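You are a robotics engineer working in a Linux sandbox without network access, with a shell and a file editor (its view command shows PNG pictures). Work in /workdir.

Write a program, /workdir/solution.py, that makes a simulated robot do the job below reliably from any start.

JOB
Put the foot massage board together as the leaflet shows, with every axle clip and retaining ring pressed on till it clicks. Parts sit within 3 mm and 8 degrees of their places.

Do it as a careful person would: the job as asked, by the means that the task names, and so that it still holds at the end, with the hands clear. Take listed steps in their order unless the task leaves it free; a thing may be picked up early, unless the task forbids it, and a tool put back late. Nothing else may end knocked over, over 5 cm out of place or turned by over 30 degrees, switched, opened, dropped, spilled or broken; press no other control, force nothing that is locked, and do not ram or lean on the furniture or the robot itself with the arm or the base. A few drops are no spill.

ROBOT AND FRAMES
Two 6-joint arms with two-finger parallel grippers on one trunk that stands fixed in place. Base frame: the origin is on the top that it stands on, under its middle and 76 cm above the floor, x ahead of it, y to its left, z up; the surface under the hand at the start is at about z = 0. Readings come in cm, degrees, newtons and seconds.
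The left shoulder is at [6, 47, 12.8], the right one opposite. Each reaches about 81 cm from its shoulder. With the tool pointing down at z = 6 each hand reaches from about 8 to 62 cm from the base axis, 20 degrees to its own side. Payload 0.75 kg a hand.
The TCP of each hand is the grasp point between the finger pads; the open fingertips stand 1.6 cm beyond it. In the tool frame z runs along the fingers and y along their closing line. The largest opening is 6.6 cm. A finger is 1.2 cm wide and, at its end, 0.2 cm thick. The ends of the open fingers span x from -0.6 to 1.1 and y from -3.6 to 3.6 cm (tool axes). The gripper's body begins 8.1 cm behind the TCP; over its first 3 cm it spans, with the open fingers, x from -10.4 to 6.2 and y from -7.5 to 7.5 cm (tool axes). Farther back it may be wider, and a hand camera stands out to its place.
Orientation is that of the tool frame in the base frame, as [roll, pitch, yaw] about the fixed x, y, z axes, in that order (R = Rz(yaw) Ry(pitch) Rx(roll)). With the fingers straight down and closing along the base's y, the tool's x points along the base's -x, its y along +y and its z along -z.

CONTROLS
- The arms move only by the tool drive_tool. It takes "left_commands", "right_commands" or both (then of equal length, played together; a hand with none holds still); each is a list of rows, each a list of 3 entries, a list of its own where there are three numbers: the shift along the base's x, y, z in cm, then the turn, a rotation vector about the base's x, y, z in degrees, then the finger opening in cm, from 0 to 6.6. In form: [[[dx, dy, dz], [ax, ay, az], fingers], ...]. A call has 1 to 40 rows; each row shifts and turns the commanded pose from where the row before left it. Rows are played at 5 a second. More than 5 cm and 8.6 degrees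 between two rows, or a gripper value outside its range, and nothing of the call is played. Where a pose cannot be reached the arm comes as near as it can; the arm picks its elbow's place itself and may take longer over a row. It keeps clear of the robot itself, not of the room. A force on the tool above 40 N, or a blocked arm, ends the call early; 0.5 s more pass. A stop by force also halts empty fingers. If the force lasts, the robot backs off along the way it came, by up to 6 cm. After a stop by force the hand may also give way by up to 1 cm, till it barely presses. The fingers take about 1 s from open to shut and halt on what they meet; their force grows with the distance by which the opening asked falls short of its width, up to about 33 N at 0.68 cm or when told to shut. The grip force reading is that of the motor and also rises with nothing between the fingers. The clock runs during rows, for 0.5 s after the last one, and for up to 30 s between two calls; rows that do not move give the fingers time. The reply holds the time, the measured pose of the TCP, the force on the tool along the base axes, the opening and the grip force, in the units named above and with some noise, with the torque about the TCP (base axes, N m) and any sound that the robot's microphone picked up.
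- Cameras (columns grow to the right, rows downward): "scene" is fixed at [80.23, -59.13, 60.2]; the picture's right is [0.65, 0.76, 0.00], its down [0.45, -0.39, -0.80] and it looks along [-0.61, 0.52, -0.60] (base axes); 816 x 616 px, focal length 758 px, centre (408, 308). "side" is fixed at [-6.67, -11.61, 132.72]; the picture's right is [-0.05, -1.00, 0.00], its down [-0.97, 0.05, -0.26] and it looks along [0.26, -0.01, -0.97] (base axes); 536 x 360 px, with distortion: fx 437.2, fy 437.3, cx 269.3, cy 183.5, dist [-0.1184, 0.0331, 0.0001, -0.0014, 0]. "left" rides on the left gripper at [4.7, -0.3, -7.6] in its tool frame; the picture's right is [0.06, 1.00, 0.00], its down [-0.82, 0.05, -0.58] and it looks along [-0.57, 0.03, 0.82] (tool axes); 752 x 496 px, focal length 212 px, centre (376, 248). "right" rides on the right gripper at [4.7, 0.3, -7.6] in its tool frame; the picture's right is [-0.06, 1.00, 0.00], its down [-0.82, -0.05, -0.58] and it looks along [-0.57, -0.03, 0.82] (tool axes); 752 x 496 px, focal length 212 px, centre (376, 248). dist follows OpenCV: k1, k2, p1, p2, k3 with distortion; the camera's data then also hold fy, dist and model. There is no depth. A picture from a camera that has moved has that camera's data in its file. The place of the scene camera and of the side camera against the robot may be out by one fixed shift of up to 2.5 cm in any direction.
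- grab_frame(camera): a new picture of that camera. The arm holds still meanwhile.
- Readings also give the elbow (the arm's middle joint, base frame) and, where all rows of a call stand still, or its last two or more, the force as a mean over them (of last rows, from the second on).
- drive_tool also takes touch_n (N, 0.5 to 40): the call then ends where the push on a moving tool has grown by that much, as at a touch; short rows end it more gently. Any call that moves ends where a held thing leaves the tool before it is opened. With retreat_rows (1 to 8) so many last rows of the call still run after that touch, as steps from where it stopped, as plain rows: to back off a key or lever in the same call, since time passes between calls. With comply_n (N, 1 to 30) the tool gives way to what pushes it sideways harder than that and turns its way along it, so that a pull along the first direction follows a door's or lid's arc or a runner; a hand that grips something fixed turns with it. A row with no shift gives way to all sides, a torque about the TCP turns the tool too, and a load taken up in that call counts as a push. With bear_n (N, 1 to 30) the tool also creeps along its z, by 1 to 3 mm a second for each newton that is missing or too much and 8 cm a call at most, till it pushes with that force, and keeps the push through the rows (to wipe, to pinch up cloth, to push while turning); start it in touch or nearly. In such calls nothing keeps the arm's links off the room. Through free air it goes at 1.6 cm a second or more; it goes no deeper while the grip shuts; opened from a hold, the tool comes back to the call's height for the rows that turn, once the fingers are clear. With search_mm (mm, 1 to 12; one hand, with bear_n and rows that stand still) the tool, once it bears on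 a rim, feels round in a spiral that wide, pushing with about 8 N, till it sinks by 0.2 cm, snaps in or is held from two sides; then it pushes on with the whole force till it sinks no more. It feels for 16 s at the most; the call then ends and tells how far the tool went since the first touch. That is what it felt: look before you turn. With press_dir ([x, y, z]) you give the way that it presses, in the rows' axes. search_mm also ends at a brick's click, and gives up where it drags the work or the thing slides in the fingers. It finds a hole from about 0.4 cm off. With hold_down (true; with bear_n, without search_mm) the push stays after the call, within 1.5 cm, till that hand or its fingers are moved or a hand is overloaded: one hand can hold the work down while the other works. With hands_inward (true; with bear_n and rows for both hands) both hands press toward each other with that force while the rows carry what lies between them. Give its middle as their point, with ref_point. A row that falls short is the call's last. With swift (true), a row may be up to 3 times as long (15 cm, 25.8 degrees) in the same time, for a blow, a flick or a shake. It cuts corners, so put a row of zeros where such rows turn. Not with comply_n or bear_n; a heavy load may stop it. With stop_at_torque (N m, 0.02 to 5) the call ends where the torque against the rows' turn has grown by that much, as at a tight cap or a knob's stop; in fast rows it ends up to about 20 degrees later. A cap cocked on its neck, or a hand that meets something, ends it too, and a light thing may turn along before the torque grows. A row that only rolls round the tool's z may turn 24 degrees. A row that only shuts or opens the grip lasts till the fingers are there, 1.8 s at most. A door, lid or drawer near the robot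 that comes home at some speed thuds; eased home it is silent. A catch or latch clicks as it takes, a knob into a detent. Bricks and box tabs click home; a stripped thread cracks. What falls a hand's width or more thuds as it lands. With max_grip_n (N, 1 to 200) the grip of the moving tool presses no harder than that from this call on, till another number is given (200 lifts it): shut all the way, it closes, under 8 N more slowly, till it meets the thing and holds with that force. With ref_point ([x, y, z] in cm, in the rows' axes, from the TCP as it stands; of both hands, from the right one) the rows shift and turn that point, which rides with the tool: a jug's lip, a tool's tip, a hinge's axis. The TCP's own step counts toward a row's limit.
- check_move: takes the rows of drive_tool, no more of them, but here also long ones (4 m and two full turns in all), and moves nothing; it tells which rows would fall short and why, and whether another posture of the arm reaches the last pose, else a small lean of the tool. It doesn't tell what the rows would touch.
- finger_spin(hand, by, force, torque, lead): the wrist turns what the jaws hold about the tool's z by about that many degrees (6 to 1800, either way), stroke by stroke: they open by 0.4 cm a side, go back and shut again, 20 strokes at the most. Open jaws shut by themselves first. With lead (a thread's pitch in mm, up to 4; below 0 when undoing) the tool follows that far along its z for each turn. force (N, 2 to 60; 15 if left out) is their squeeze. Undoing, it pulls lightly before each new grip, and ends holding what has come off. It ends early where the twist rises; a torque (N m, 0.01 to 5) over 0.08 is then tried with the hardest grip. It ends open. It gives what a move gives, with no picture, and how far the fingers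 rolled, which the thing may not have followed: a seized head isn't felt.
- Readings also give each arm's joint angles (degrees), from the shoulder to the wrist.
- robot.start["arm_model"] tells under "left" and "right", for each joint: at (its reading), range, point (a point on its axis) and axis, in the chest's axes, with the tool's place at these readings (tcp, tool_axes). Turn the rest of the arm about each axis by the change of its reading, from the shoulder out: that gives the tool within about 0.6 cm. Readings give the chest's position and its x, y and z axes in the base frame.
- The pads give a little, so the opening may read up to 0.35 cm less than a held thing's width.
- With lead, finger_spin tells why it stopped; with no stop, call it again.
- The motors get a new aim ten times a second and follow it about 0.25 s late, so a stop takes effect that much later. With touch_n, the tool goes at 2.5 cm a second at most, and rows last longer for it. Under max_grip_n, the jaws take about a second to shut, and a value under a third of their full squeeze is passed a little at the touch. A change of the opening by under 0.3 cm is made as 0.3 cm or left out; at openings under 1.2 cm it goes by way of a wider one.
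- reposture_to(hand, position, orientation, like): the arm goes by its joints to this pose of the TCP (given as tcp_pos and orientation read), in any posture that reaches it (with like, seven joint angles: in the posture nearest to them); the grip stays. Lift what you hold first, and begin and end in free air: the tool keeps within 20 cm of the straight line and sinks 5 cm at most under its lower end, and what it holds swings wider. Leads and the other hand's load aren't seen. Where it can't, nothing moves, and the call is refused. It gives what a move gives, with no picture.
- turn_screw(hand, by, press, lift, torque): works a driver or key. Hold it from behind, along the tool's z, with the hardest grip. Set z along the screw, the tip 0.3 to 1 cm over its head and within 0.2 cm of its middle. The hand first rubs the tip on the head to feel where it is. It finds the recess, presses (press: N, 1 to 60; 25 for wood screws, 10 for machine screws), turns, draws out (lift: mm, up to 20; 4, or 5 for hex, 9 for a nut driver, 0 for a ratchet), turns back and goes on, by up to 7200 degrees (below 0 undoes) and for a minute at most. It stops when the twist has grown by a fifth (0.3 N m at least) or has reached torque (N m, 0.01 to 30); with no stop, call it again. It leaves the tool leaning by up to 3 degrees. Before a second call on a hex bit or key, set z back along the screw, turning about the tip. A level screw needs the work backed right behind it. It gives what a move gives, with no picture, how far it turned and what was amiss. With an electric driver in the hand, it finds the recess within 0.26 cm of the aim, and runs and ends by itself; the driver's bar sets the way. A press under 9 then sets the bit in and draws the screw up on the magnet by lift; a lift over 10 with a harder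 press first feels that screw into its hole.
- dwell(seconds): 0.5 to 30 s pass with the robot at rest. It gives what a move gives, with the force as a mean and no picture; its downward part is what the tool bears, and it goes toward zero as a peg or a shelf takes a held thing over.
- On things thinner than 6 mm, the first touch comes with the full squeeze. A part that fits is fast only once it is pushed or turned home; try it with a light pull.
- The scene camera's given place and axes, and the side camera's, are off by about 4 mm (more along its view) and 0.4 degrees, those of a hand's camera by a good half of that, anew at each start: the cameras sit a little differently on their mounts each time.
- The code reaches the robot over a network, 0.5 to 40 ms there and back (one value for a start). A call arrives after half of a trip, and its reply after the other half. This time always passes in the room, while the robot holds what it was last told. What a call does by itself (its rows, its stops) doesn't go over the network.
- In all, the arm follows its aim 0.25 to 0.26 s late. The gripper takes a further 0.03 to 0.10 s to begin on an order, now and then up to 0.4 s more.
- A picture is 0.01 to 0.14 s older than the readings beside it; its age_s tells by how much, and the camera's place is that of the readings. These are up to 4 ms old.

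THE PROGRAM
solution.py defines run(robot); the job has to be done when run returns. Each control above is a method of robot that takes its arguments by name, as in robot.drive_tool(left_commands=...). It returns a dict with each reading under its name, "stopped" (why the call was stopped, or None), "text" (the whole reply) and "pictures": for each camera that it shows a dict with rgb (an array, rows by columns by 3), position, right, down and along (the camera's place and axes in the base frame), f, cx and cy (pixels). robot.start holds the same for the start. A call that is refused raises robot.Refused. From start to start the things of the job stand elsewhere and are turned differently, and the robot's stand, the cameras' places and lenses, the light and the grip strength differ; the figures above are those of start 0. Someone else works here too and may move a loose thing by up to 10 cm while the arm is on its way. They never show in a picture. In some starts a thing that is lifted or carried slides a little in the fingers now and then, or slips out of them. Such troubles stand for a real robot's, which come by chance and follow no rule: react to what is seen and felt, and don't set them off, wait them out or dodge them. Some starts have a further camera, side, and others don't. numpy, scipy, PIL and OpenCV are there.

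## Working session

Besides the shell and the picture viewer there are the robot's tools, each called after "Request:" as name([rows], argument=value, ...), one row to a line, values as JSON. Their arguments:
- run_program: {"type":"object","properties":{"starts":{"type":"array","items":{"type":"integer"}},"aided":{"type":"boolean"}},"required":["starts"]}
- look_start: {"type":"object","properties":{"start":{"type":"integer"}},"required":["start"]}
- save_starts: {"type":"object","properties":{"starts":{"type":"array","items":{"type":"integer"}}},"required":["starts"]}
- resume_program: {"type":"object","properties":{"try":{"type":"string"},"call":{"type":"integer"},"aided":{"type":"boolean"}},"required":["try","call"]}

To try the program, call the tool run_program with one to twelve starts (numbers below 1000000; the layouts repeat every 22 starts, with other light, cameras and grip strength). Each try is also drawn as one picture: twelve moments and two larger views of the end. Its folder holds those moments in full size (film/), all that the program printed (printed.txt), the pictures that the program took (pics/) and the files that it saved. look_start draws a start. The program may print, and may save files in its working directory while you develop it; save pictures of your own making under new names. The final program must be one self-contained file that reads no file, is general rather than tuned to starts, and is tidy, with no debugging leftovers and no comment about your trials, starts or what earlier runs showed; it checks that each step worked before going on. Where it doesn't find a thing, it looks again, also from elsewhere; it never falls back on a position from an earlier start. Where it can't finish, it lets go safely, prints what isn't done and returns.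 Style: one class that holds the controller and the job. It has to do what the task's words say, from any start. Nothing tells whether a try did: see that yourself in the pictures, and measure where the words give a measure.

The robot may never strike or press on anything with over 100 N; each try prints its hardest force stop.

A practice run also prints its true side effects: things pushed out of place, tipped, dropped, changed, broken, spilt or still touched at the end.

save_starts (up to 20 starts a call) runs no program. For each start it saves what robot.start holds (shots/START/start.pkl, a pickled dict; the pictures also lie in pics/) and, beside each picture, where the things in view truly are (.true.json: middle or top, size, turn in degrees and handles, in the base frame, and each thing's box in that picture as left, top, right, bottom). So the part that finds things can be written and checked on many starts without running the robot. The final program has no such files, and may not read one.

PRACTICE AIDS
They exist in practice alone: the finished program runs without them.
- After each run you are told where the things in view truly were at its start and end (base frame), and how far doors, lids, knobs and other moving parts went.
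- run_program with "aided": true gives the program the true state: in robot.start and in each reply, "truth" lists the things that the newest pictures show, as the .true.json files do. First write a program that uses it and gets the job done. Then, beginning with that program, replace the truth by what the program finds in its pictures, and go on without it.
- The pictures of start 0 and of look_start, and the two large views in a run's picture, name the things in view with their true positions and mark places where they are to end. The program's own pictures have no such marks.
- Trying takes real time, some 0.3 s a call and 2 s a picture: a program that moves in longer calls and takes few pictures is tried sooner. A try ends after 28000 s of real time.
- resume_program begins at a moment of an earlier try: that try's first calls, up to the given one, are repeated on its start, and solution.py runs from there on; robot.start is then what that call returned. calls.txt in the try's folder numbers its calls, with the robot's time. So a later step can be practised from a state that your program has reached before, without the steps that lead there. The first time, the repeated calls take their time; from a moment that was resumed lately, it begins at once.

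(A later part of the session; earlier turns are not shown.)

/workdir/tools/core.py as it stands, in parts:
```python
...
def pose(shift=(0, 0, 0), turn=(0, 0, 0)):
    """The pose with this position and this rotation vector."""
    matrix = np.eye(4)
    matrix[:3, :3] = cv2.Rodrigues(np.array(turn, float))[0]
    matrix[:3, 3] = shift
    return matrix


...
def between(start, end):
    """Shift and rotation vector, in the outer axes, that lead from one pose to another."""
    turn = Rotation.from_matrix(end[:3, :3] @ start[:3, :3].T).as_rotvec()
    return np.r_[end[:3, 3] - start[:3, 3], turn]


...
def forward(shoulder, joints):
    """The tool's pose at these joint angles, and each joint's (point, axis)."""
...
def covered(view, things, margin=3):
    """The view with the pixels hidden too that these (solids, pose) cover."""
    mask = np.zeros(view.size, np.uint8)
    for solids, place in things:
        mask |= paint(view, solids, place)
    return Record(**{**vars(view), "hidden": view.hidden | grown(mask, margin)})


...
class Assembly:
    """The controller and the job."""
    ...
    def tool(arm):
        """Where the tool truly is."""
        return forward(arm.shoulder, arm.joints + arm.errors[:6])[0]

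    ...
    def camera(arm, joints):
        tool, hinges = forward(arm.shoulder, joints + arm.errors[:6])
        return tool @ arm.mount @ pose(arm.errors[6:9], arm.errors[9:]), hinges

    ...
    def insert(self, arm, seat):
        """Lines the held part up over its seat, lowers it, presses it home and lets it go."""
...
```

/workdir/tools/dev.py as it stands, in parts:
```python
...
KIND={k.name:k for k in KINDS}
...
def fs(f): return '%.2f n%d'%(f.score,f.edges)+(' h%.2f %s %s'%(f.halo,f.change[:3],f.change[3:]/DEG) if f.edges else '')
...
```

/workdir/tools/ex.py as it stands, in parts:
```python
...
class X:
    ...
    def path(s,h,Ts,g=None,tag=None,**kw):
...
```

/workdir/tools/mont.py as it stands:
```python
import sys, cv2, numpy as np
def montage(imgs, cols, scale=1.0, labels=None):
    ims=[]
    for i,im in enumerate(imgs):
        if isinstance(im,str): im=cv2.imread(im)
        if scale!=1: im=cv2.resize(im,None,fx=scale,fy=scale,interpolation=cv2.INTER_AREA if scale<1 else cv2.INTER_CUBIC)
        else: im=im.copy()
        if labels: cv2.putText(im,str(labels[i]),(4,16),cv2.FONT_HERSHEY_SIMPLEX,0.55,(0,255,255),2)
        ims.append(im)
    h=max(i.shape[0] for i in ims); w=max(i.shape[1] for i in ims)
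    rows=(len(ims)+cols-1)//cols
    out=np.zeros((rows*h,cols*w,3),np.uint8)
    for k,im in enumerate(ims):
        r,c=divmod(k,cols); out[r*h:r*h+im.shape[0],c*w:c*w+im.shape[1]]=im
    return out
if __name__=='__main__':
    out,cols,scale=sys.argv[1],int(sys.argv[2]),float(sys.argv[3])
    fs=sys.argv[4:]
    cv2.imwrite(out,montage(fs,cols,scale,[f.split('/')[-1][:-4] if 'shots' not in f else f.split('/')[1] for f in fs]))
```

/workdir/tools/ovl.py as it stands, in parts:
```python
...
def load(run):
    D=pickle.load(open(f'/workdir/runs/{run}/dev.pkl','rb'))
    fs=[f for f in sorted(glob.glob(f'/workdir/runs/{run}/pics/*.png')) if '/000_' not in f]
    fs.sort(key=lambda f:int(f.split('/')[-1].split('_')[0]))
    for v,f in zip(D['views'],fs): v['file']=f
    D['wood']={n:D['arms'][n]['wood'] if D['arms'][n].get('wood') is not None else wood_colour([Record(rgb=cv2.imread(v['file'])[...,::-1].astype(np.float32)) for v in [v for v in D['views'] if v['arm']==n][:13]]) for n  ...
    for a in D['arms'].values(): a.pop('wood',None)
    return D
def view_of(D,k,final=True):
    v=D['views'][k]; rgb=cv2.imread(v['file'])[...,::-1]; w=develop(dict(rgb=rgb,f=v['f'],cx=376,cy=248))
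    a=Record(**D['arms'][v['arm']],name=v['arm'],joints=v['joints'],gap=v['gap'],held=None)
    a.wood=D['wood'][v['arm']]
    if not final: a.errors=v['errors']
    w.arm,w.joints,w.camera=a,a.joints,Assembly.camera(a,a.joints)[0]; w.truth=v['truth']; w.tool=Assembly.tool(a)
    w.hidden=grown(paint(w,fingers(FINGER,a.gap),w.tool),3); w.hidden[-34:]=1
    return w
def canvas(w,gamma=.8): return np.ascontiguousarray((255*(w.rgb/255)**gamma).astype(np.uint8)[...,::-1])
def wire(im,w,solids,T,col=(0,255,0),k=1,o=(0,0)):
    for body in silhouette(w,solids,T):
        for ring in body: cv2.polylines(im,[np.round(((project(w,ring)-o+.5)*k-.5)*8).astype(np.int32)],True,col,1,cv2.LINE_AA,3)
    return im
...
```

```bash
cd /workdir && for s in 19 12 7 20; do echo == $s; grep -B6 "did not go down\|met something\|does not sit" runs/022_start$s/log.txt | grep -v "^   ck" | cut -c1-175; done
```

```text
== 19
  lower left -0.02 side [0.5 0.1 0.4 0.4 0.9 0.3] push [4 6 5 5 6 5]
  v36 held 0.79 n223 h0.69 [ 0.03 -0.01  0.  ] [ 0.22 -0.12  0.1 ] gap 3.65 
 insert left lean 25 call 115
  v37 held 0.67 n190 h0.55 [ 0.01 -0.   -0.02] [-0.23 -0.19  0.1 ] gap 3.65 TRUE [-0.2   0.06  4.8 ] yaw -1 tilt 90 ERR dark [-0.09 -0.04  0.03]
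  v38 held 0.48 n137 h0.34 [ 0.   -0.   -0.03] [-0.33 -0.07  0.12] gap 3.65 TRUE [0.   0.16 3.4 ] yaw 0 tilt 91 ERR dark [-0.05 -0.01  0.  ]
  lower left 2.30 side [1.6 1.5 1. ] push [4 1 2]
 !! SETBACK the fluted roller did not go down into its seat call 126
--
  lower left 0.06 side [0.6 0.4 0.9 0.2 0.1 0.3] push [5 4 4 4 5 4]
  v90 held 1.00 n213 h-0.26 [ 0.04 -0.02 -0.07] [ 0.22 -0.43 -0.73] gap 4.97 
 insert right lean 10 call 473
  v91 held 0.97 n208 h-0.18 [ 0.02 -0.   -0.01] [-0.35 -0.03 -0.72] gap 4.87 TRUE [0.   0.1  3.73] yaw 38 tilt 1 ERR orange [-0.01 -0.06  0.01]
  v92 held 0.88 n186 h-0.33 [ 0.05  0.01 -0.11] [-0.07  1.2   0.28] gap 4.87 TRUE [0.   0.1  1.43] yaw 37 tilt 2 ERR orange [-0.07 -0.07  0.13]
  lower left 0.61 side [0.3 0.5] push [13 19]
 !! SETBACK the large retaining ring did not go down into its seat call 481
 insert right lean 11 call 483
  v93 held 0.99 n202 h-0.37 [-0.06 -0.01  0.07] [0.58 2.89 0.71] gap 4.9 TRUE [ 0.2  -0.1   3.73] yaw 38 tilt 4 ERR orange [-0.07  0.01  0.03]
  v94 held 0.92 n189 h-0.57 [ 0.06  0.   -0.12] [0.48 1.21 0.96] gap 4.9 TRUE [0.1  0.1  1.43] yaw 39 tilt 1 ERR orange [-0.13  0.07  0.2 ]
  lower left 0.85 side [0.2] push [17]
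 !! SETBACK the large retaining ring did not go down into its seat call 491
 insert right lean 15 call 493
  v95 held 0.99 n202 h-0.37 [-0.06 -0.01  0.12] [-0.04 -1.16  0.3 ] gap 4.9 TRUE [0.3  0.1  3.63] yaw 40 tilt 0 ERR orange [-0.1   0.05  0.01]
  v96 held 0.91 n187 h-0.62 [ 0.07  0.   -0.14] [0.12 1.33 0.18] gap 4.9 TRUE [0.2  0.1  1.23] yaw 40 tilt 2 ERR orange [-0.19  0.01  0.19]
  lower left 0.77 side [2.] push [18]
 !! SETBACK the large retaining ring did not go down into its seat call 502
== 12
  v41 held 0.91 n58 h-0.41 [ 0.03 -0.02 -0.04] [ 0.03  0.9  -0.4 ] gap 2.99 
 insert left lean 10 call 149
  v42 board True 0.93 n413  epochs 4 dmisfit 9.4 
  v42 held 1.00 n62 h-0.11 [ 0.1  -0.02 -0.2 ] [ 0.09 -2.03  0.11] gap 2.99 TRUE [-0.1   0.5   3.53] yaw 0 tilt 2 ERR red [-0.04 -0.06  0.19]
  v43 held 0.94 n59 h-0.08 [-0.01 -0.01 -0.  ] [ 0.11 -0.03  0.46] gap 2.99 TRUE [0.2  0.4  1.73] yaw 0 tilt 1 ERR red [-0.11 -0.01  0.08]
  lower left 1.30 side [1.3 0.3 0.2] push [ 9  2 16]
 !! SETBACK the axle clip did not go down into its seat call 160
 insert left lean 12 call 162
  v44 held 0.98 n60 h-0.23 [-0.01 -0.01  0.02] [ 0.74 -0.88  0.14] gap 2.99 TRUE [0.1  0.6  4.33] yaw 0 tilt 0 ERR red [-0.09 -0.07  0.14]
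  v45 held 0.97 n60 h-0.05 [ 0.    0.   -0.05] [-0.   -0.29  0.03] gap 2.99 TRUE [0.2  0.4  1.53] yaw 0 tilt 1 ERR red [-0.05  0.02  0.12]
  lower left 1.40 side [1.] push [15]
 !! SETBACK the axle clip did not go down into its seat call 176
 insert left lean 13 call 178
  v46 held 0.97 n59 h-0.24 [-0.04  0.    0.1 ] [ 0.29  0.51 -0.09] gap 2.99 TRUE [0.2  0.8  4.23] yaw 0 tilt 1 ERR red [-0.02 -0.08  0.06]
  v47 held 1.00 n62 h-0.13 [ 0.01 -0.   -0.03] [ 0.32 -0.14  0.25] gap 2.99 TRUE [0.3  0.6  2.03] yaw 0 tilt 2 ERR red [-0.09 -0.03  0.05]
  lower left 1.31 side [0.7] push [16]
 !! SETBACK the axle clip did not go down into its seat call 189
== 7
  lower left -0.03 side [1.5 0.5 0.5 0.3 0.1 0.6] push [5 5 4 5 4 4]
  v39 held 0.89 n209 h0.75 [-0.13 -0.04  0.04] [-1.38  0.31  0.26] gap 3.64 
 insert right lean 1 call 137
  v40 held 0.89 n209 h0.70 [ 0.  0. -0.] [-0.41  0.02 -0.01] gap 3.64 TRUE [0.09 0.18 6.4 ] yaw 1 tilt 88 ERR dark [ 0.04  0.02 -0.09]
  v41 held 0.88 n207 h0.74 [-0.   -0.    0.01] [-0.26  0.04  0.  ] gap 3.64 TRUE [-0.1  -0.03  3.5 ] yaw 0 tilt 89 ERR dark [ 0.04  0.07 -0.1 ]
  lower left 0.74 side [0.4 1.  1.4 1.9 1.7 1. ] push [ 9  9 10  6 10 19]
 !! SETBACK the fluted roller did not go down into its seat call 149
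--
  lower left 0.04 side [0.8 0.2 0.6 0.3 0.3 0.4] push [5 6 6 6 6 5]
  v95 held 0.98 n233 h-0.39 [-0.05 -0.07  0.05] [ 0.28 -0.74 -0.31] gap 4.93 
 insert right lean 1 call 511
  v96 held 0.92 n218 h-0.43 [ 0.02 -0.01 -0.06] [0.07 0.82 0.55] gap 4.93 TRUE [0.26 0.18 3.83] yaw -87 tilt 1 ERR orange [0.02 0.01 0.02]
  v97 held 0.92 n215 h-0.56 [-0.01 -0.01 -0.03] [0.11 1.1  0.64] gap 4.93 TRUE [ 0.27 -0.12  1.23] yaw -87 tilt 0 ERR orange [-0.04  0.04  0.08]
  lower left 0.67 side [1.3 1.5] push [12 22]
 !! SETBACK the large retaining ring did not go down into its seat call 521
== 20
  lower left 0.02 side [0.8 0.5 2.6 0.7 0.8] push [2 0 0 3 0]
  v31 held 0.63 n145 h-0.49 [ 0.01 -0.06  0.16] [-0.03 -2.08  0.12] gap 3.63 
 insert right lean 2 call 77
  v32 held 0.60 n136 h-0.33 [-0.03 -0.    0.1 ] [ 0.49 -0.85 -0.06] gap 3.63 TRUE [ 0.07 -0.17  6.8 ] yaw 0 tilt 88 ERR blue [ 0.    0.02 -0.24]
  v33 held 0.63 n143 h-0.29 [ 0.   -0.01  0.01] [0.12 0.01 0.03] gap 3.63 TRUE [ 0.07 -0.17  3.6 ] yaw 0 tilt 87 ERR blue [ 0.05 -0.   -0.29]
  lower left 0.64 side [0.6 1.2 0.6 0.8 0.7 1.9] push [ 4  4  4  5  9 17]
 !! SETBACK the ribbed roller did not go down into its seat call 90
--
  v47 held 0.98 n62 h-0.17 [-0.02  0.01  0.04] [ 0.48  0.09 -0.13] gap 2.94 TRUE [0.06 0.57 5.13] yaw 1 tilt 1 ERR red [ 0.22  0.08 -0.35]
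  v48 held 0.97 n62 h-0.08 [-0.01 -0.    0.01] [-0.03 -0.76 -0.26] gap 2.94 TRUE [0.12 0.04 2.33] yaw 0 tilt 1 ERR red [ 0.22  0.   -0.4 ]
  lower left 0.19 side [1.5 0.4 0.8 0.9] push [ 5  6 11 22]
  bottom TRUE [-0.09 -0.32  0.53] yaw 0 tilt 1  ERR red [ 0.4   0.09 -0.35]
  press [22 23 22 29 12] moved [ 0.01 -0.   -0.01] F [-2.3  4.  29. ]
  v50 seated False 0.77 n76 h-0.68 [ 0.06 -0.04  0.08] [14.35  5.1   0.37] TRUE [-0.09 -0.32  0.13] yaw 1 tilt 0
 !! SETBACK the axle clip does not sit in its seat call 210
--
  lower left 0.06 side [0.3 0.5 0.9 1.  0.2 0.3 0.3] push [-1  2  4  4  4  5  7]
  v106 held 1.00 n63 h-0.05 [-0.24 -0.04  0.08] [-0.27  0.04  0.18] gap 2.94 
 insert right lean 1 call 341
  v107 board True 0.91 n654  epochs 4 dmisfit 12.1 
  v107 held 0.95 n62 h-0.30 [ 0.03  0.   -0.06] [0.17 0.75 0.09] gap 2.94 TRUE [-0.09 -0.32  0.13] yaw 1 tilt 0 ERR red [ 0.2   0.12 -0.33]
  v108 held 0.46 n36 h0.41 [ 0.2   0.01 -0.16] [ 0.05 11.87 -0.22] gap 2.94 TRUE [-0.09 -0.32  0.13] yaw 1 tilt 0 ERR red [-0.06  0.04 -0.14]
 !! SETBACK the hand met something on its way down call 349
 insert right lean 13 call 351
  v109 board True 0.90 n539  epochs 4 dmisfit 12.5 
  v109 held 0.97 n62 h-0.32 [-0.18  0.    0.13] [  0.4  -11.63   0.21] gap 2.94 TRUE [-0.1  -0.01  0.13] yaw 2 tilt 0 ERR red [ 0.13  0.08 -0.29]
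  v110 held 0.56 n37 h-0.08 [-0.02 -0.    0.05] [ 0.03 -0.69  0.05] gap 2.94 TRUE [-0.1  -0.01  0.13] yaw 2 tilt 0 ERR red [ 0.22  0.02 -0.35]
 !! SETBACK the hand met something on its way down call 360
 insert right lean 1 call 362
  v111 board True 0.90 n483  epochs 5 dmisfit 33.1 [ 21.83 -20.08  15.86]
  v111 held 0.52 n35 h-0.02 [-0.01  0.01 -0.02] [-0.61  0.53  0.61] gap 2.94 TRUE [-0.13 -0.1   0.13] yaw 0 tilt 0 ERR red [ 0.05 -0.19 -0.36]
  v112 board True 0.85 n482  epochs 6 dmisfit 26.8 [ 21.85 -20.09  15.89]
  v112 held 0.00 n0 gap 2.94 TRUE [-0.13 -0.1   0.13] yaw 0 tilt 0 ERR red [ 0.11 -0.15 -0.29]
  lower left 1.49 side [1.2] push [22]
 !! SETBACK the axle clip did not go down into its seat call 374
```

View /workdir/runs/022_start20/film.png

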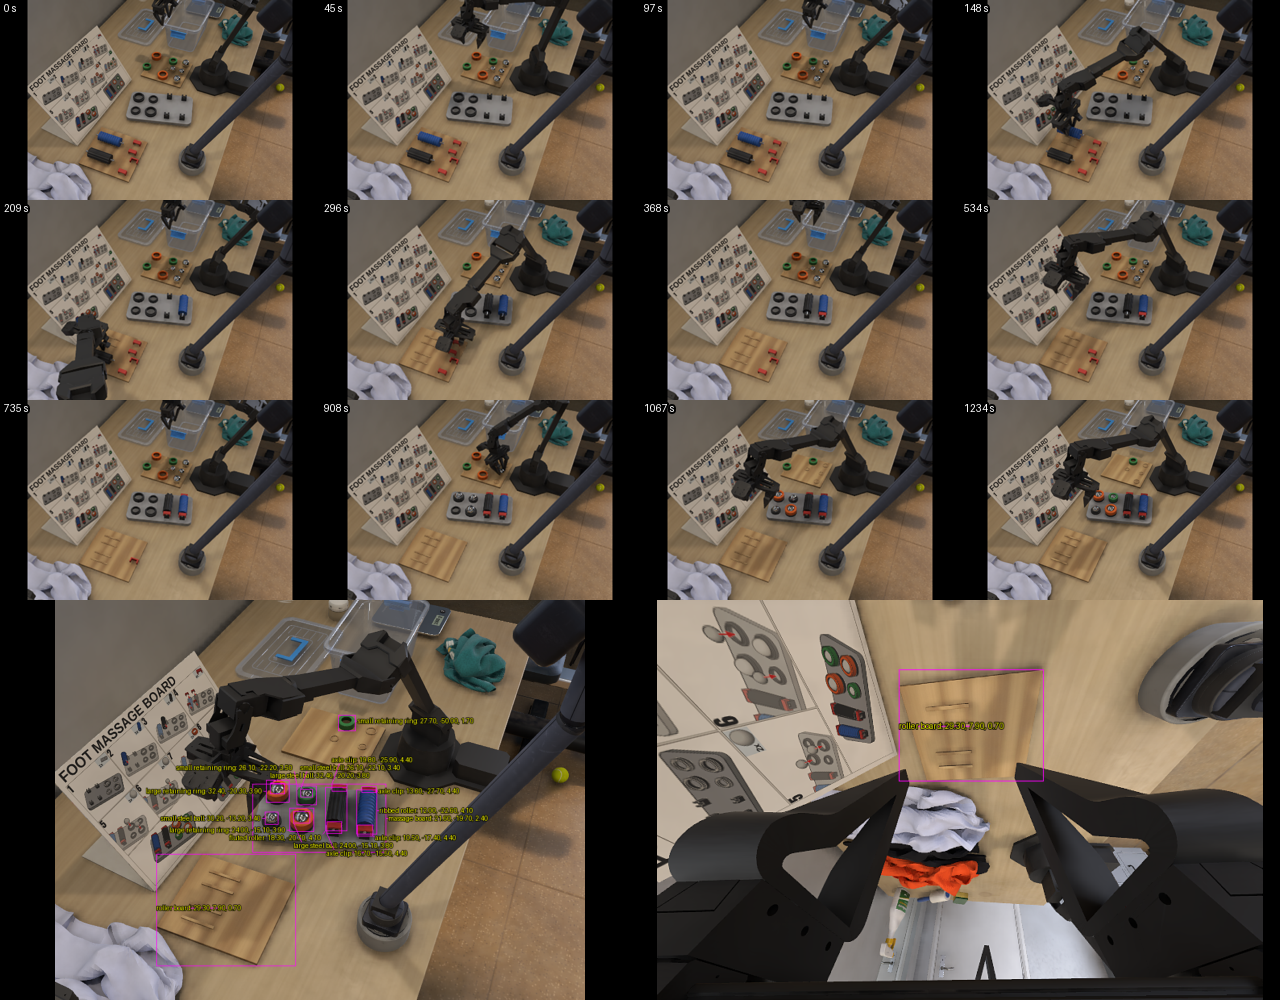

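```bash
cd /workdir && for s in 19 12 7 20; do echo == $s; grep "^mount\|^errors" runs/022_start$s/log.txt; done; cat tools/ovl.py; grep -h "ERR" runs/022_start20/log.txt | sed 's/.*ERR//' | tr '\n' ';'
```

```text
== 19
mount left 0.86 n1143 h0.06 [ 0.01 -0.24 -0.92] [0.09 0.1  0.16]
mount right 0.94 n1314 h-0.02 [-0.04  0.02  0.4 ] [ 0.09 -0.09  0.03]
errors left [-0.84  0.66 -0.5   1.59 -0.8  -1.19] [-0.04  0.23  0.89] [ 0.   -0.13  0.1 ]
errors right [ 0.37 -0.14  0.46 -1.66 -0.89 -0.01] [ 0.04 -0.04 -0.42] [-0.19  0.03  0.04]
== 12
mount left 0.92 n1264 h-0.01 [-0.2   0.04  0.03] [-0.08  0.09  0.28]
mount right 0.83 n1255 h0.07 [-0.05 -0.37 -0.43] [ 0.16 -0.01 -0.13]
errors left [ 0.03  0.05  0.29 -2.07 -2.4   3.41] [ 0.16 -0.06 -0.06] [-0.07 -0.14  0.21]
errors right [-0.9  -0.41  0.71  0.91 -0.91 -1.15] [0.03 0.35 0.41] [-0.05 -0.18  0.03]
== 7
mount left 0.90 n1309 h0.05 [-0.01 -0.09 -0.54] [0.17 0.02 0.2 ]
mount right 0.92 n1313 h-0.00 [-0.01 -0.    0.21] [-0.01 -0.12  0.13]
errors left [-1.1   0.59 -0.46  2.13 -0.65  0.26] [0.01 0.12 0.57] [-0.2   0.09  0.06]
errors right [ 0.33 -0.01  0.21 -0.76 -1.34 -1.06] [-0.01  0.04 -0.17] [0.14 0.05 0.18]
== 20
mount left 0.87 n1220 h0.02 [-0.16 -0.05  0.09] [-0.02  0.01  0.41]
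mount right 0.91 n1258 h-0.05 [0.03 0.1  0.39] [-0.03 -0.06  0.03]
errors left [-0.73  0.57 -0.6   0.24 -2.67 -2.74] [ 0.13  0.1  -0.05] [-0.04 -0.13  0.12]
errors right [ 0.38  0.06  0.28 -2.38 -0.42  3.77] [-0.04 -0.08 -0.36] [-0.02 -0.19 -0.05]
import sys,pickle,glob; sys.path.insert(0,'/workdir/tools')
from dev import *
from mont import montage
def load(run):
    D=pickle.load(open(f'/workdir/runs/{run}/dev.pkl','rb'))
    fs=[f for f in sorted(glob.glob(f'/workdir/runs/{run}/pics/*.png')) if '/000_' not in f]
    fs.sort(key=lambda f:int(f.split('/')[-1].split('_')[0]))
    for v,f in zip(D['views'],fs): v['file']=f
    D['wood']={n:D['arms'][n]['wood'] if D['arms'][n].get('wood') is not None else wood_colour([Record(rgb=cv2.imread(v['file'])[...,::-1].astype(np.float32)) for v in [v for v in D['views'] if v['arm']==n][:13]]) for n in('left','right') if any(v['arm']==n for v in D['views'])}
    for a in D['arms'].values(): a.pop('wood',None)
    return D
def view_of(D,k,final=True):
    v=D['views'][k]; rgb=cv2.imread(v['file'])[...,::-1]; w=develop(dict(rgb=rgb,f=v['f'],cx=376,cy=248))
    a=Record(**D['arms'][v['arm']],name=v['arm'],joints=v['joints'],gap=v['gap'],held=None)
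    a.wood=D['wood'][v['arm']]
    if not final: a.errors=v['errors']
    w.arm,w.joints,w.camera=a,a.joints,Assembly.camera(a,a.joints)[0]; w.truth=v['truth']; w.tool=Assembly.tool(a)
    w.hidden=grown(paint(w,fingers(FINGER,a.gap),w.tool),3); w.hidden[-34:]=1
    return w
def canvas(w,gamma=.8): return np.ascontiguousarray((255*(w.rgb/255)**gamma).astype(np.uint8)[...,::-1])
def wire(im,w,solids,T,col=(0,255,0),k=1,o=(0,0)):
    for body in silhouette(w,solids,T):
        for ring in body: cv2.polylines(im,[np.round(((project(w,ring)-o+.5)*k-.5)*8).astype(np.int32)],True,col,1,cv2.LINE_AA,3)
    return im
def zoom(w,P,half,size=360,gamma=.8):
    c=project(w,apply(inv(w.camera),np.array(P,float))[0]); d=norm(w.camera[:3,3]-P); r=max(8,int(half*w.f/d*1.15)); o=np.round(c).astype(int)-r
    im=cv2.copyMakeBorder(canvas(w,gamma),400,400,400,400,cv2.BORDER_CONSTANT)[o[1]+400:o[1]+400+2*r,o[0]+400:o[0]+400+2*r]
    return cv2.resize(im,(size,size),interpolation=cv2.INTER_CUBIC),size/(2*r),o
 blue [ 0.    0.02 -0.24]; blue [ 0.05 -0.   -0.29]; blue [ 0.1   0.04 -0.14]; blue [ 0.02  0.03 -0.07]; dark [ 0.1   0.07 -0.11]; dark [ 0.05 -0.   -0.1 ]; red [ 0.22  0.08 -0.35]; red [ 0.22  0.   -0.4 ]; red [ 0.4   0.09 -0.35]; red [ 0.2   0.12 -0.33]; red [-0.06  0.04 -0.14]; red [ 0.13  0.08 -0.29]; red [ 0.22  0.02 -0.35]; red [ 0.05 -0.19 -0.36]; red [ 0.11 -0.15 -0.29]; red [ 0.05 -0.03 -0.08]; red [-0.02 -0.04  0.07]; red [ 0.23 -0.02  0.03]; red [-0.   -0.07 -0.04]; red [-0.04 -0.07 -0.  ]; red [0.02 0.13 0.02]; red [-0.05 -0.05  0.05]; red [-0.09 -0.04 -0.09]; red [-0.01  0.05 -0.07]; steel [-0.15 -0.08  0.2 ]; steel [-0.15 -0.12  0.19]; steel [-0.11 -0.09  0.07]; steel [-0.09 -0.07  0.01]; steel [-0.18 -0.06  0.06]; steel [-0.16 -0.04  0.08]; steel [-0.16 -0.1   0.15]; steel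 [-0.14 -0.12  0.09]; orange [-0.15 -0.03  0.11]; orange [-0.15 -0.    0.24]; orange [-0.02  0.    0.1 ]; orange [-0.02 -0.01  0.1 ]; green [-0.1  -0.04  0.23]; green [-0.11  0.01  0.11];
```

```bash
cd /workdir && sed -n 1,200p runs/022_start20/log.txt | grep -v "^    0\.\|^   ck" | sed -n 5,62p | cut -c1-170; cat > /tmp/v.py <<'E'
import sys; sys.path.insert(0,'/workdir/tools')
from ovl import *
run=sys.argv[1]; D=load(run); ims=[]
for k in map(int,sys.argv[2:]):
    w=view_of(D,k,False); v=D['views'][k]; im=cv2.resize(canvas(w),None,fx=2,fy=2,interpolation=cv2.INTER_CUBIC)
    if v['board'] is not None:
        B=v['board']; f=fit([covered(w,[(KIND[v['held'][0]].solids,w.tool@v['held'][1])] if v['held'] else [])],BOARD,B,w.camera,[.3]*3+[.6*DEG]*3,(6,4,2,2),3.)
        print(k,fs(f)); wire(im,w,FITTINGS+PLATE,f.pose,(0,255,0),2)
    if v['held']: wire(im,w,KIND[v['held'][0]].solids,w.tool@v['held'][1],(255,255,0),2)
    ims.append(im[100:850,250:1250])
cv2.imwrite('/workdir/view/a.png',np.hstack(ims) if len(ims)<3 else np.vstack([np.hstack(ims[i:i+2]) for i in range(0,len(ims)-1,2)]))
E
python /tmp/v.py 022_start20 47 48
```

```text
  v13 board True 0.97 n427  epochs 1 dmisfit 10.1 
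  v19 board True 0.89 n630  epochs 1 dmisfit 10.4 
errors left [-0.73  0.57 -0.6   0.24 -2.67 -2.74] [ 0.13  0.1  -0.05] [-0.04 -0.13  0.12]
  v25 board True 0.84 n579  epochs 2 dmisfit 14.9 [ 21.94 -19.8   15.52]
errors right [ 0.38  0.06  0.28 -2.38 -0.42  3.77] [-0.04 -0.08 -0.36] [-0.02 -0.19 -0.05]
stock 14 missing 0 call 64 sightings 29 epochs 2
## ribbed roller 0 t=123
 pick right [33.58  3.68  2.96] cost 0.43 lean 10 w3.7 call 64
  lower left 0.02 side [0.8 0.5 2.6 0.7 0.8] push [2 0 0 3 0]
  v31 held 0.63 n145 h-0.49 [ 0.01 -0.06  0.16] [-0.03 -2.08  0.12] gap 3.63 
 insert right lean 2 call 77
  v32 held 0.60 n136 h-0.33 [-0.03 -0.    0.1 ] [ 0.49 -0.85 -0.06] gap 3.63 TRUE [ 0.07 -0.17  6.8 ] yaw 0 tilt 88 ERR blue [ 0.    0.02 -0.24]
  v33 held 0.63 n143 h-0.29 [ 0.   -0.01  0.01] [0.12 0.01 0.03] gap 3.63 TRUE [ 0.07 -0.17  3.6 ] yaw 0 tilt 87 ERR blue [ 0.05 -0.   -0.29]
  lower left 0.64 side [0.6 1.2 0.6 0.8 0.7 1.9] push [ 4  4  4  5  9 17]
 !! SETBACK the ribbed roller did not go down into its seat call 90
 insert right lean 3 call 92
  v34 board True 0.91 n768  epochs 3 dmisfit 2.9 [ 21.79 -19.93  15.99]
  v34 held 0.70 n160 h-0.20 [ 0.01  0.01 -0.17] [0.46 8.44 0.24] gap 3.63 TRUE [ 0.07 -0.17  5.8 ] yaw 2 tilt 81 ERR blue [ 0.1   0.04 -0.14]
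  v35 held 0.71 n162 h-0.24 [-0.  0. -0.] [ 0.44  0.02 -0.07] gap 3.63 TRUE [-0.03 -0.14  3.4 ] yaw 0 tilt 89 ERR blue [ 0.02  0.03 -0.07]
  lower left -0.00 side [2.  0.4 1.1 0.5 0.7 0.5 0.5] push [ 4  5  5  6  5  5 11]
  v36 seated True 0.62 n131 h-0.46 [ 0.09 -0.16 -0.14] [ 4.    1.09 -0.34] TRUE [-0.06 -0.24  0.  ] yaw 0 tilt 90
## fluted roller 0 t=191
 pick left [33.36 11.62  2.77] cost 4.17 lean 0 w3.7 call 114
  lower left -0.01 side [1.1 0.6 0.2 1.2 0.8 1. ] push [5 4 4 4 4 2]
  v38 held 0.87 n211 h0.46 [-0.   -0.04  0.03] [ 0.73 -0.18  0.12] gap 3.64 
 lay [15.    1.    1.85] up [0. 0. 1.] call 129
  v39 held 0.87 n210 h0.57 [0.   0.   0.02] [0.65 0.05 0.01] gap 3.64 
  lower left 0.09 side [0.5 0.7 1.1 1.1 1.2] push [1 2 7 8 9]
 pick right [14.92  0.9   1.85] cost 0.08 lean 0 w3.7 call 142
  lower left -0.04 side [0.2 0.3 0.3 0.8 0.6 0.6] push [5 4 4 3 4 4]
  v41 held 0.85 n189 h0.73 [-0.14 -0.07 -0.1 ] [-1.51  0.02  0.02] gap 3.51 
 insert right lean 2 call 157
  v42 held 0.82 n183 h0.58 [ 0.    0.   -0.02] [ 0.08  0.12 -0.01] gap 3.51 TRUE [ 0.05 -0.05  6.4 ] yaw 1 tilt 88 ERR dark [ 0.1   0.07 -0.11]
  v43 held 0.80 n177 h0.59 [0. 0. 0.] [-0.07  0.04 -0.01] gap 3.51 TRUE [-0.1  -0.22  3.4 ] yaw 1 tilt 89 ERR dark [ 0.05 -0.   -0.1 ]
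  lower left 0.07 side [0.7 0.8 0.3 0.5 0.8 0.7 0.9] push [2 4 4 6 5 5 7]
  v44 seated True 0.75 n153 h0.26 [ 0.07 -0.08 -0.1 ] [-1.06 -1.81 -0.08] TRUE [ 0.02 -0.15  0.  ] yaw 0 tilt 90
## axle clip 0 t=282
 pick right [23.11  0.56  1.67] cost 1.60 lean 0 w3.1 call 175
  lower left 0.08 side [1.3 0.2 0.7 0.4 0.3 0.4] push [5 4 5 5 5 5]
  v46 held 0.68 n42 h-0.14 [-0.19 -0.01  0.07] [0.07 1.13 0.12] gap 2.94 
 insert right lean 1 call 188
  v47 board True 0.92 n660  epochs 3 dmisfit 9.6 
  v47 held 0.98 n62 h-0.17 [-0.02  0.01  0.04] [ 0.48  0.09 -0.13] gap 2.94 TRUE [0.06 0.57 5.13] yaw 1 tilt 1 ERR red [ 0.22  0.08 -0.35]
  v48 held 0.97 n62 h-0.08 [-0.01 -0.    0.01] [-0.03 -0.76 -0.26] gap 2.94 TRUE [0.12 0.04 2.33] yaw 0 tilt 1 ERR red [ 0.22  0.   -0.4 ]
  lower left 0.19 side [1.5 0.4 0.8 0.9] push [ 5  6 11 22]
  bottom TRUE [-0.09 -0.32  0.53] yaw 0 tilt 1  ERR red [ 0.4   0.09 -0.35]
  press [22 23 22 29 12] moved [ 0.01 -0.   -0.01] F [-2.3  4.  29. ]
  v50 seated False 0.77 n76 h-0.68 [ 0.06 -0.04  0.08] [14.35  5.1   0.37] TRUE [-0.09 -0.32  0.13] yaw 1 tilt 0
 !! SETBACK the axle clip does not sit in its seat call 210
  v65 board True 0.80 n408  epochs 3 dmisfit 10.7 
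stock 11 missing 1 call 250 sightings 58 epochs 3
stock 11 missing 1 call 288 sightings 75 epochs 3
  v101 board True 0.89 n435  epochs 4 dmisfit 13.9 [ 21.98 -19.95  15.68]
stock 11 missing 1 call 326 sightings 92 epochs 4
 pick right [22.95  4.89  1.65] cost 2.80 lean 0 w3.1 call 326
  lower left 0.06 side [0.3 0.5 0.9 1.  0.2 0.3 0.3] push [-1  2  4  4  4  5  7]
  v106 held 1.00 n63 h-0.05 [-0.24 -0.04  0.08] [-0.27  0.04  0.18] gap 2.94 
 insert right lean 1 call 341
47 0.85 n678 h-0.33 [ 0.02  0.   -0.12] [-0.37  0.02 -0.01]
48 0.81 n588 h-0.30 [ 0.02  0.02 -0.07] [-0.32  0.05 -0.06]
```

View /workdir/view/a.png

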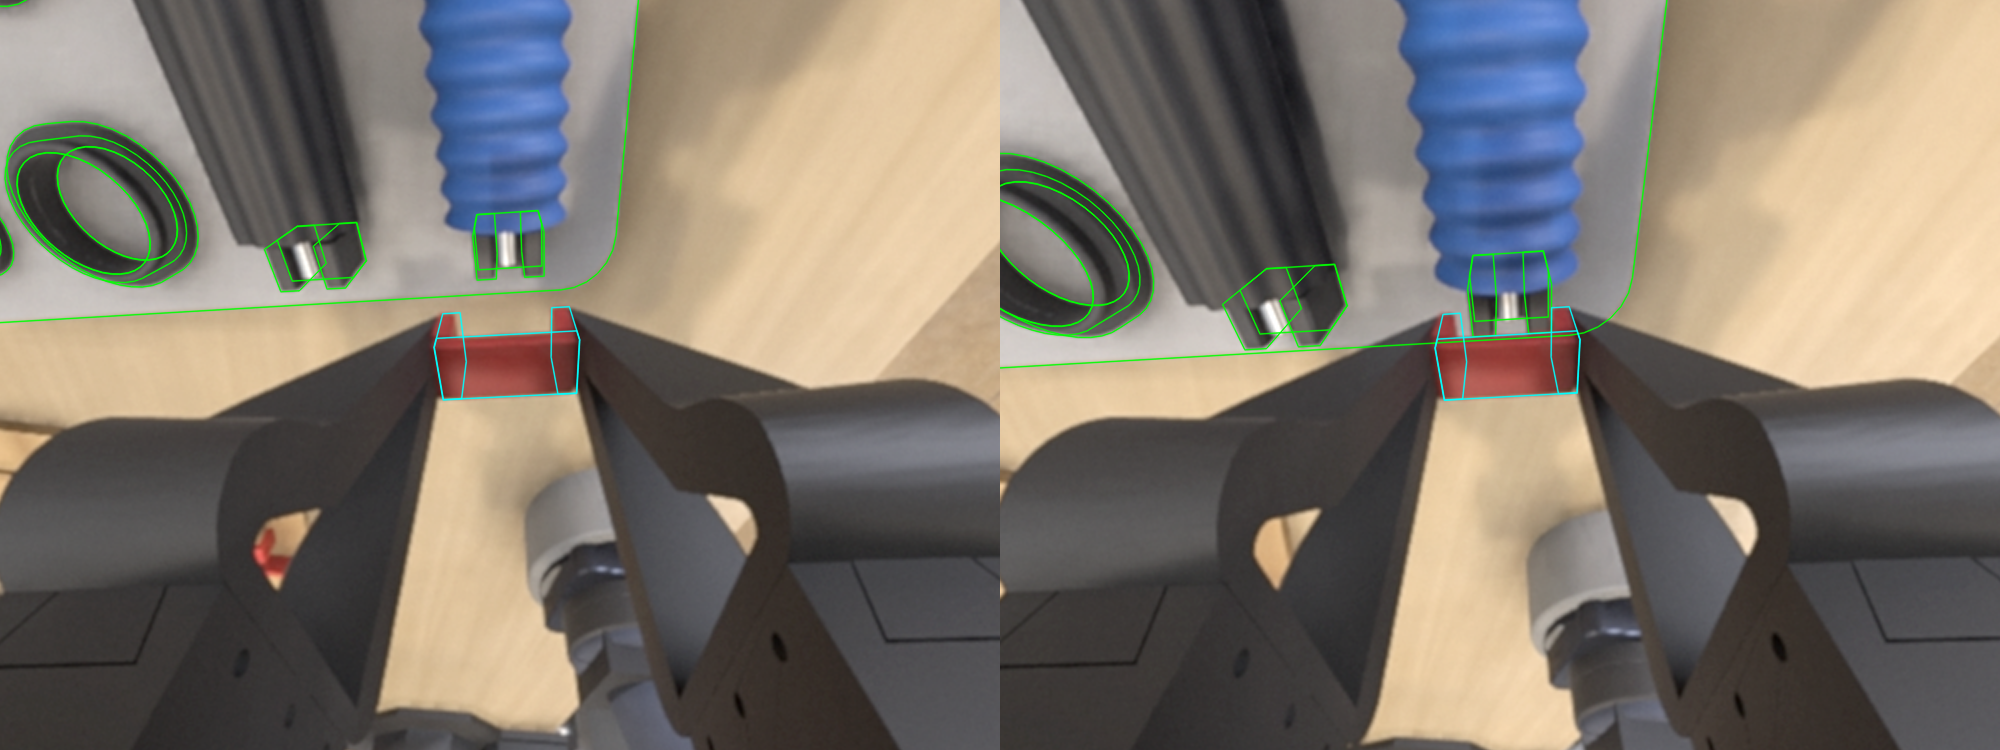

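```bash
cd /workdir && cat > /tmp/cal.py <<'E'
import sys,glob; sys.path.insert(0,'/workdir/tools')
from ovl import *
from scipy.optimize import least_squares
def loads(q):
    a=q[1]+.196; b=q[1]+q[2]
    T,h=forward(np.zeros(3),q)
    com=T[:3,3]-T[:3,2]*11
    tau=lambda p,j: np.cross(p-h[j,0],-Z)@h[j,1]
    el,wr=h[2,0],h[4,0]
    return np.array([0,(tau(com,1)*1+tau((el+wr)/2,1)*.8+tau(el/2,1)*.8)/70,(tau(com,2)+.8*tau((el+wr)/2,2))/40,tau(com,3)/9,tau(com,4)/9,0])
def solve(D,S,armname,extra):
    A=Record(**D['arms'][armname]); 
    usual=np.r_[np.zeros(6),A.errors[6:9],0,0,0]; doubt=np.r_[1.5*DEG,[3*DEG]*5,.04,.04,.06,[.25*DEG]*3]
    b0=D['boards'][S[0].board]
    Ls=[np.linalg.cholesky((s.weight+s.weight.T)/2).T for s in S]; G=[loads(s.joints) for s in S]
    def res(x,split=False):
        out=[]
        for s,L,g in zip(S,Ls,G):
            e=x[:12].copy(); sh=A.shoulder.copy(); base=np.eye(4)
            if 'sag' in extra: e[:6]+=g*np.r_[0,x[15:19],0]
            if 'base' in extra: base=pose(A.shoulder*(1,1,0))@pose((0,0,x[19]),(x[20],x[21],0))@pose(-A.shoulder*(1,1,0))
            a=Record(shoulder=sh,mount=A.mount,errors=e); cam=base@Assembly.camera(a,s.joints)[0]
            m=between(np.eye(4),s.matrix@inv(pose((x[12],x[13],0),x[14]*Z))@cam); out.append(m if split else L@m)
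        if split: return np.array(out)
        return np.r_[np.ravel(out),(x[:12]-usual)/doubt,x[15:19]/(2*DEG),x[19]/.5,x[20:22]/DEG]
    r=least_squares(res,np.r_[A.errors,b0,np.zeros(7)],x_scale='jac',loss='soft_l1',f_scale=3)
    return r.x,(res(r.x)[:6*len(S)].reshape(-1,6)**2).sum(1),res(r.x,True)
if __name__=='__main__':
  for run in sys.argv[1:]:
    D=load(run)
    for n,name in enumerate(('left','right')):
        S=[s for s in D['sightings'][:29] if s.arm==n]
        for extra in ('','sag','base'):
            x,c,m=solve(D,S,name,extra)
            print(run,name,'%-5s'%extra,len(S),'chi %.0f'%c.sum(),'q',x[:6]/DEG,'board',x[12:14],(x[15:19]/DEG if extra=='sag' else np.r_[x[19],x[20:22]/DEG] if extra else ''))
E
python /tmp/cal.py 022_start20 022_start19 022_start12 022_start7
```

```text
022_start20 left       15 chi 32 q [ 0.    0.43 -0.24  0.23 -2.87 -2.63] board [ 22.81 -19.56] 
022_start20 left sag   15 chi 28 q [ 0.   -0.   -0.74  0.31 -2.83 -2.76] board [ 22.83 -19.5 ] [ 0.19  0.7   0.6  -0.33]
022_start20 left base  15 chi 21 q [ 0.    0.19  0.17  0.15 -3.18 -2.68] board [ 22.73 -19.65] [ 0.23  0.27 -0.13]
022_start20 right       14 chi 78 q [ 0.   -0.13  0.44 -2.34 -0.4   3.65] board [ 22.02 -20.  ] 
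022_start20 right sag   14 chi 63 q [ 0.   -0.68  1.07 -2.38 -0.39  3.7 ] board [ 21.98 -20.09] [ 0.5  -0.45  1.01  0.46]
022_start20 right base  14 chi 32 q [ 0.   -0.06  0.46 -2.01 -0.49  3.45] board [ 21.76 -19.82] [ 0.   -0.32 -0.55]
022_start19 left       15 chi 19 q [ 0.    0.59 -0.47  1.58 -0.75 -1.1 ] board [ 28.14 -11.65] 
022_start19 left sag   15 chi 17 q [ 0.    0.34 -0.56  1.61 -0.76 -1.19] board [ 28.15 -11.61] [ 0.11  0.24  1.57 -0.17]
022_start19 left base  15 chi 11 q [-0.    0.39 -0.44  1.48 -0.64 -1.15] board [ 28.02 -11.67] [-0.09  0.18 -0.2 ]
022_start19 right       14 chi 31 q [ 0.   -0.2   0.47 -1.66 -0.83 -0.05] board [ 27.53 -12.25] 
022_start19 right sag   14 chi 31 q [ 0.   -0.11  0.8  -1.65 -0.83 -0.07] board [ 27.54 -12.23] [-0.07 -0.35  0.   -0.01]
022_start19 right base  14 chi 27 q [ 0.   -0.39  0.34 -1.61 -0.68 -0.05] board [ 27.52 -12.17] [-0.06 -0.24  0.04]
022_start12 left       15 chi 31 q [-0.    0.13  0.22 -2.08 -2.41  3.51] board [ 27.83 -13.51] 
022_start12 left sag   15 chi 25 q [ 0.    0.25  0.55 -2.13 -2.49  3.55] board [ 27.84 -13.53] [-0.07 -0.36 -2.5   0.41]
022_start12 left base  15 chi 17 q [-0.   -0.14  0.11 -2.27 -2.02  3.39] board [ 27.62 -13.46] [-0.37  0.08 -0.37]
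022_start12 right       14 chi 23 q [-0.   -0.32  0.47  0.9  -0.76 -0.92] board [ 27.41 -12.96] 
022_start12 right sag   14 chi 23 q [-0.   -0.25  0.42  0.91 -0.76 -0.93] board [ 27.42 -12.95] [-0.05  0.03  0.05 -0.1 ]
022_start12 right base  14 chi 21 q [-0.   -0.38  0.42  0.96 -0.69 -0.95] board [ 27.37 -12.92] [-0.05 -0.09 -0.05]
022_start7 left       15 chi 72 q [-0.    0.3   0.2   2.02 -0.97  0.33] board [ 22.86 -17.05] 
022_start7 left sag   15 chi 59 q [-0.   -0.3   0.75  2.12 -1.07  0.19] board [ 22.9  -16.97] [ 0.29 -0.18  2.27  0.19]
022_start7 left base  15 chi 28 q [ 0.   -0.23  0.54  1.84 -1.02  0.22] board [ 22.67 -17.16] [ 0.1   0.53 -0.34]
022_start7 right       14 chi 40 q [ 0.   -0.34  0.54 -0.69 -1.32 -1.29] board [ 22.15 -17.7 ] 
022_start7 right sag   14 chi 38 q [ 0.   -0.54  0.71 -0.72 -1.3  -1.25] board [ 22.13 -17.73] [ 0.18 -0.1  -0.67  0.12]
022_start7 right base  14 chi 32 q [ 0.   -0.59  0.56 -0.71 -1.35 -1.28] board [ 22.21 -17.61] [ 0.09 -0.31  0.24]
```

```bash
cd /workdir && cat > /tmp/cal2.py <<'E'
import sys,glob; sys.path.insert(0,'/workdir/tools'); sys.path.insert(0,'/tmp')
from ovl import *
from cal import loads
from scipy.optimize import least_squares
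GROUPS=dict(tilt=[DEG]*2,z=[.5],sag=[2*DEG]*4,link=[.3]*3,axes=[.5*DEG]*4,scale=[.01]*6,off=[.3]*4)
def fk(shoulder,q,P):
    T=pose(shoulder*(1,1,0))@pose((0,0,P['z'][0]),(*P['tilt'],0))@pose(shoulder*Z)
    links=[0*Z,UPPER_ARM*(1+P['link'][0]/30)+P['off'][0]*Y,(FOREARM+P['link'][1])*Z+P['off'][1]*X,P['off'][2]*X,P['off'][3]*Y,(HAND+P['link'][2])*Z]
    links[0]=links[0]
    for j,(axis,link,angle) in enumerate(zip(JOINT_AXES,links,q)):
        if j==1: T=T@pose(turn=P['axes'][0]*X)
        if j==2: T=T@pose(turn=P['axes'][1]*X)
        if j==3: T=T@pose(turn=P['axes'][2]*X)
        if j==5: T=T@pose(turn=P['axes'][3]*X)
        T=T@pose(turn=axis*angle)@pose(link)
    return T
def solve(D,S,armname,extra):
    A=Record(**D['arms'][armname]); 
    usual=np.r_[np.zeros(6),A.errors[6:9],0,0,0]; doubt=np.r_[1.5*DEG,[3*DEG]*5,.04,.04,.06,[.25*DEG]*3]
    ep=sorted({s.board for s in S}); b0=np.ravel([D['boards'][e] for e in ep])
    Ls=[np.linalg.cholesky((s.weight+s.weight.T)/2).T for s in S]; G=[loads(s.joints) for s in S]
    sig=np.array(sum([GROUPS[e] for e in extra],[])); nb=12+len(b0)
    def res(x):
        P={k:np.zeros(len(v)) for k,v in GROUPS.items()}; i=nb
        for e in extra: P[e]=x[i:i+len(P[e])]; i+=len(P[e])
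        out=[]; M=A.mount@pose(x[6:9],x[9:12])
        for s,L,g in zip(S,Ls,G):
            cam=fk(A.shoulder,s.joints*(1+P['scale'])+x[:6]+g*np.r_[0,P['sag'],0],P)@M; b=x[12+3*ep.index(s.board):]
            m=between(np.eye(4),s.matrix@inv(pose((b[0],b[1],0),b[2]*Z))@cam); out.append(L@m)
        return np.r_[np.ravel(out),(x[:12]-usual)/doubt,x[nb:]/sig]
    r=least_squares(res,np.r_[A.errors,b0,np.zeros(len(sig))],x_scale='jac',method='lm',ftol=1e-4)
    return r.x[nb:]/np.where(sig<.05,DEG,1),(r.fun**2).sum(),r.x[:6]/DEG
if __name__=='__main__':
  for run in sys.argv[1:]:
    D=load(run)
    for n,name in enumerate(('left','right')):
        S=[s for s in D['sightings'][:75] if s.arm==n]; line=''
        for extra in ([],['z'],['sag'],['link'],['axes'],['scale'],['tilt'],['tilt','sag'],['tilt','link'],['tilt','axes'],['tilt','scale'],['tilt','z']):
            x,c,q=solve(D,S,name,extra); line+=' %s:%.0f'%('+'.join(e[:2] for e in extra),c)
        print(run[4:],name[0],len(S),line,x,q)
E
python /tmp/cal2.py 022_start20 022_start19 > /tmp/o1 & python /tmp/cal2.py 022_start12 022_start7 > /tmp/o2; wait; cat /tmp/o1 /tmp/o2
```

```text
start20 l 33  :50 z:49 sa:46 li:39 ax:39 sc:46 ti:38 ti+sa:34 ti+li:32 ti+ax:35 ti+sc:36 ti+z:36 [ 0.27 -0.12  0.28] [ 0.    0.24  0.19  0.16 -3.21 -2.67]
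start20 r 42  :201 z:200 sa:160 li:199 ax:177 sc:167 ti:92 ti+sa:85 ti+li:88 ti+ax:90 ti+sc:83 ti+z:92 [-0.26 -0.44 -0.05] [ 0.   -0.04  0.35 -2.07 -0.32  3.45]
start19 l 27  :62 z:59 sa:60 li:53 ax:48 sc:55 ti:53 ti+sa:49 ti+li:47 ti+ax:45 ti+sc:45 ti+z:49 [ 0.13 -0.14 -0.13] [ 0.    0.42 -0.55  1.48 -0.58 -1.18]
start19 r 48  :141 z:140 sa:138 li:134 ax:129 sc:134 ti:133 ti+sa:126 ti+li:127 ti+ax:126 ti+sc:124 ti+z:131 [-0.16 -0.01 -0.08] [ 0.   -0.18  0.18 -1.61 -0.69 -0.19]
start12 l 37  :148 z:146 sa:138 li:134 ax:133 sc:140 ti:106 ti+sa:102 ti+li:95 ti+ax:104 ti+sc:97 ti+z:106 [ 0.15 -0.34  0.02] [-0.   -0.03  0.49 -2.23 -2.61  3.44]
start12 r 38  :76 z:72 sa:72 li:67 ax:68 sc:68 ti:74 ti+sa:70 ti+li:67 ti+ax:67 ti+sc:67 ti+z:70 [-0.08 -0.01 -0.19] [-0.   -0.28  0.02  0.96 -0.37 -1.  ]
start7 l 18  :50 z:49 sa:41 li:43 ax:40 sc:41 ti:23 ti+sa:19 ti+li:19 ti+ax:21 ti+sc:18 ti+z:22 [ 0.45 -0.22 -0.13] [-0.    0.04 -0.39  1.93 -0.42  0.4 ]
start7 r 57  :110 z:110 sa:109 li:107 ax:105 sc:107 ti:96 ti+sa:96 ti+li:94 ti+ax:96 ti+sc:93 ti+z:96 [-0.11  0.19 -0.06] [ 0.   -0.33  0.19 -0.79 -1.08 -1.3 ]
```

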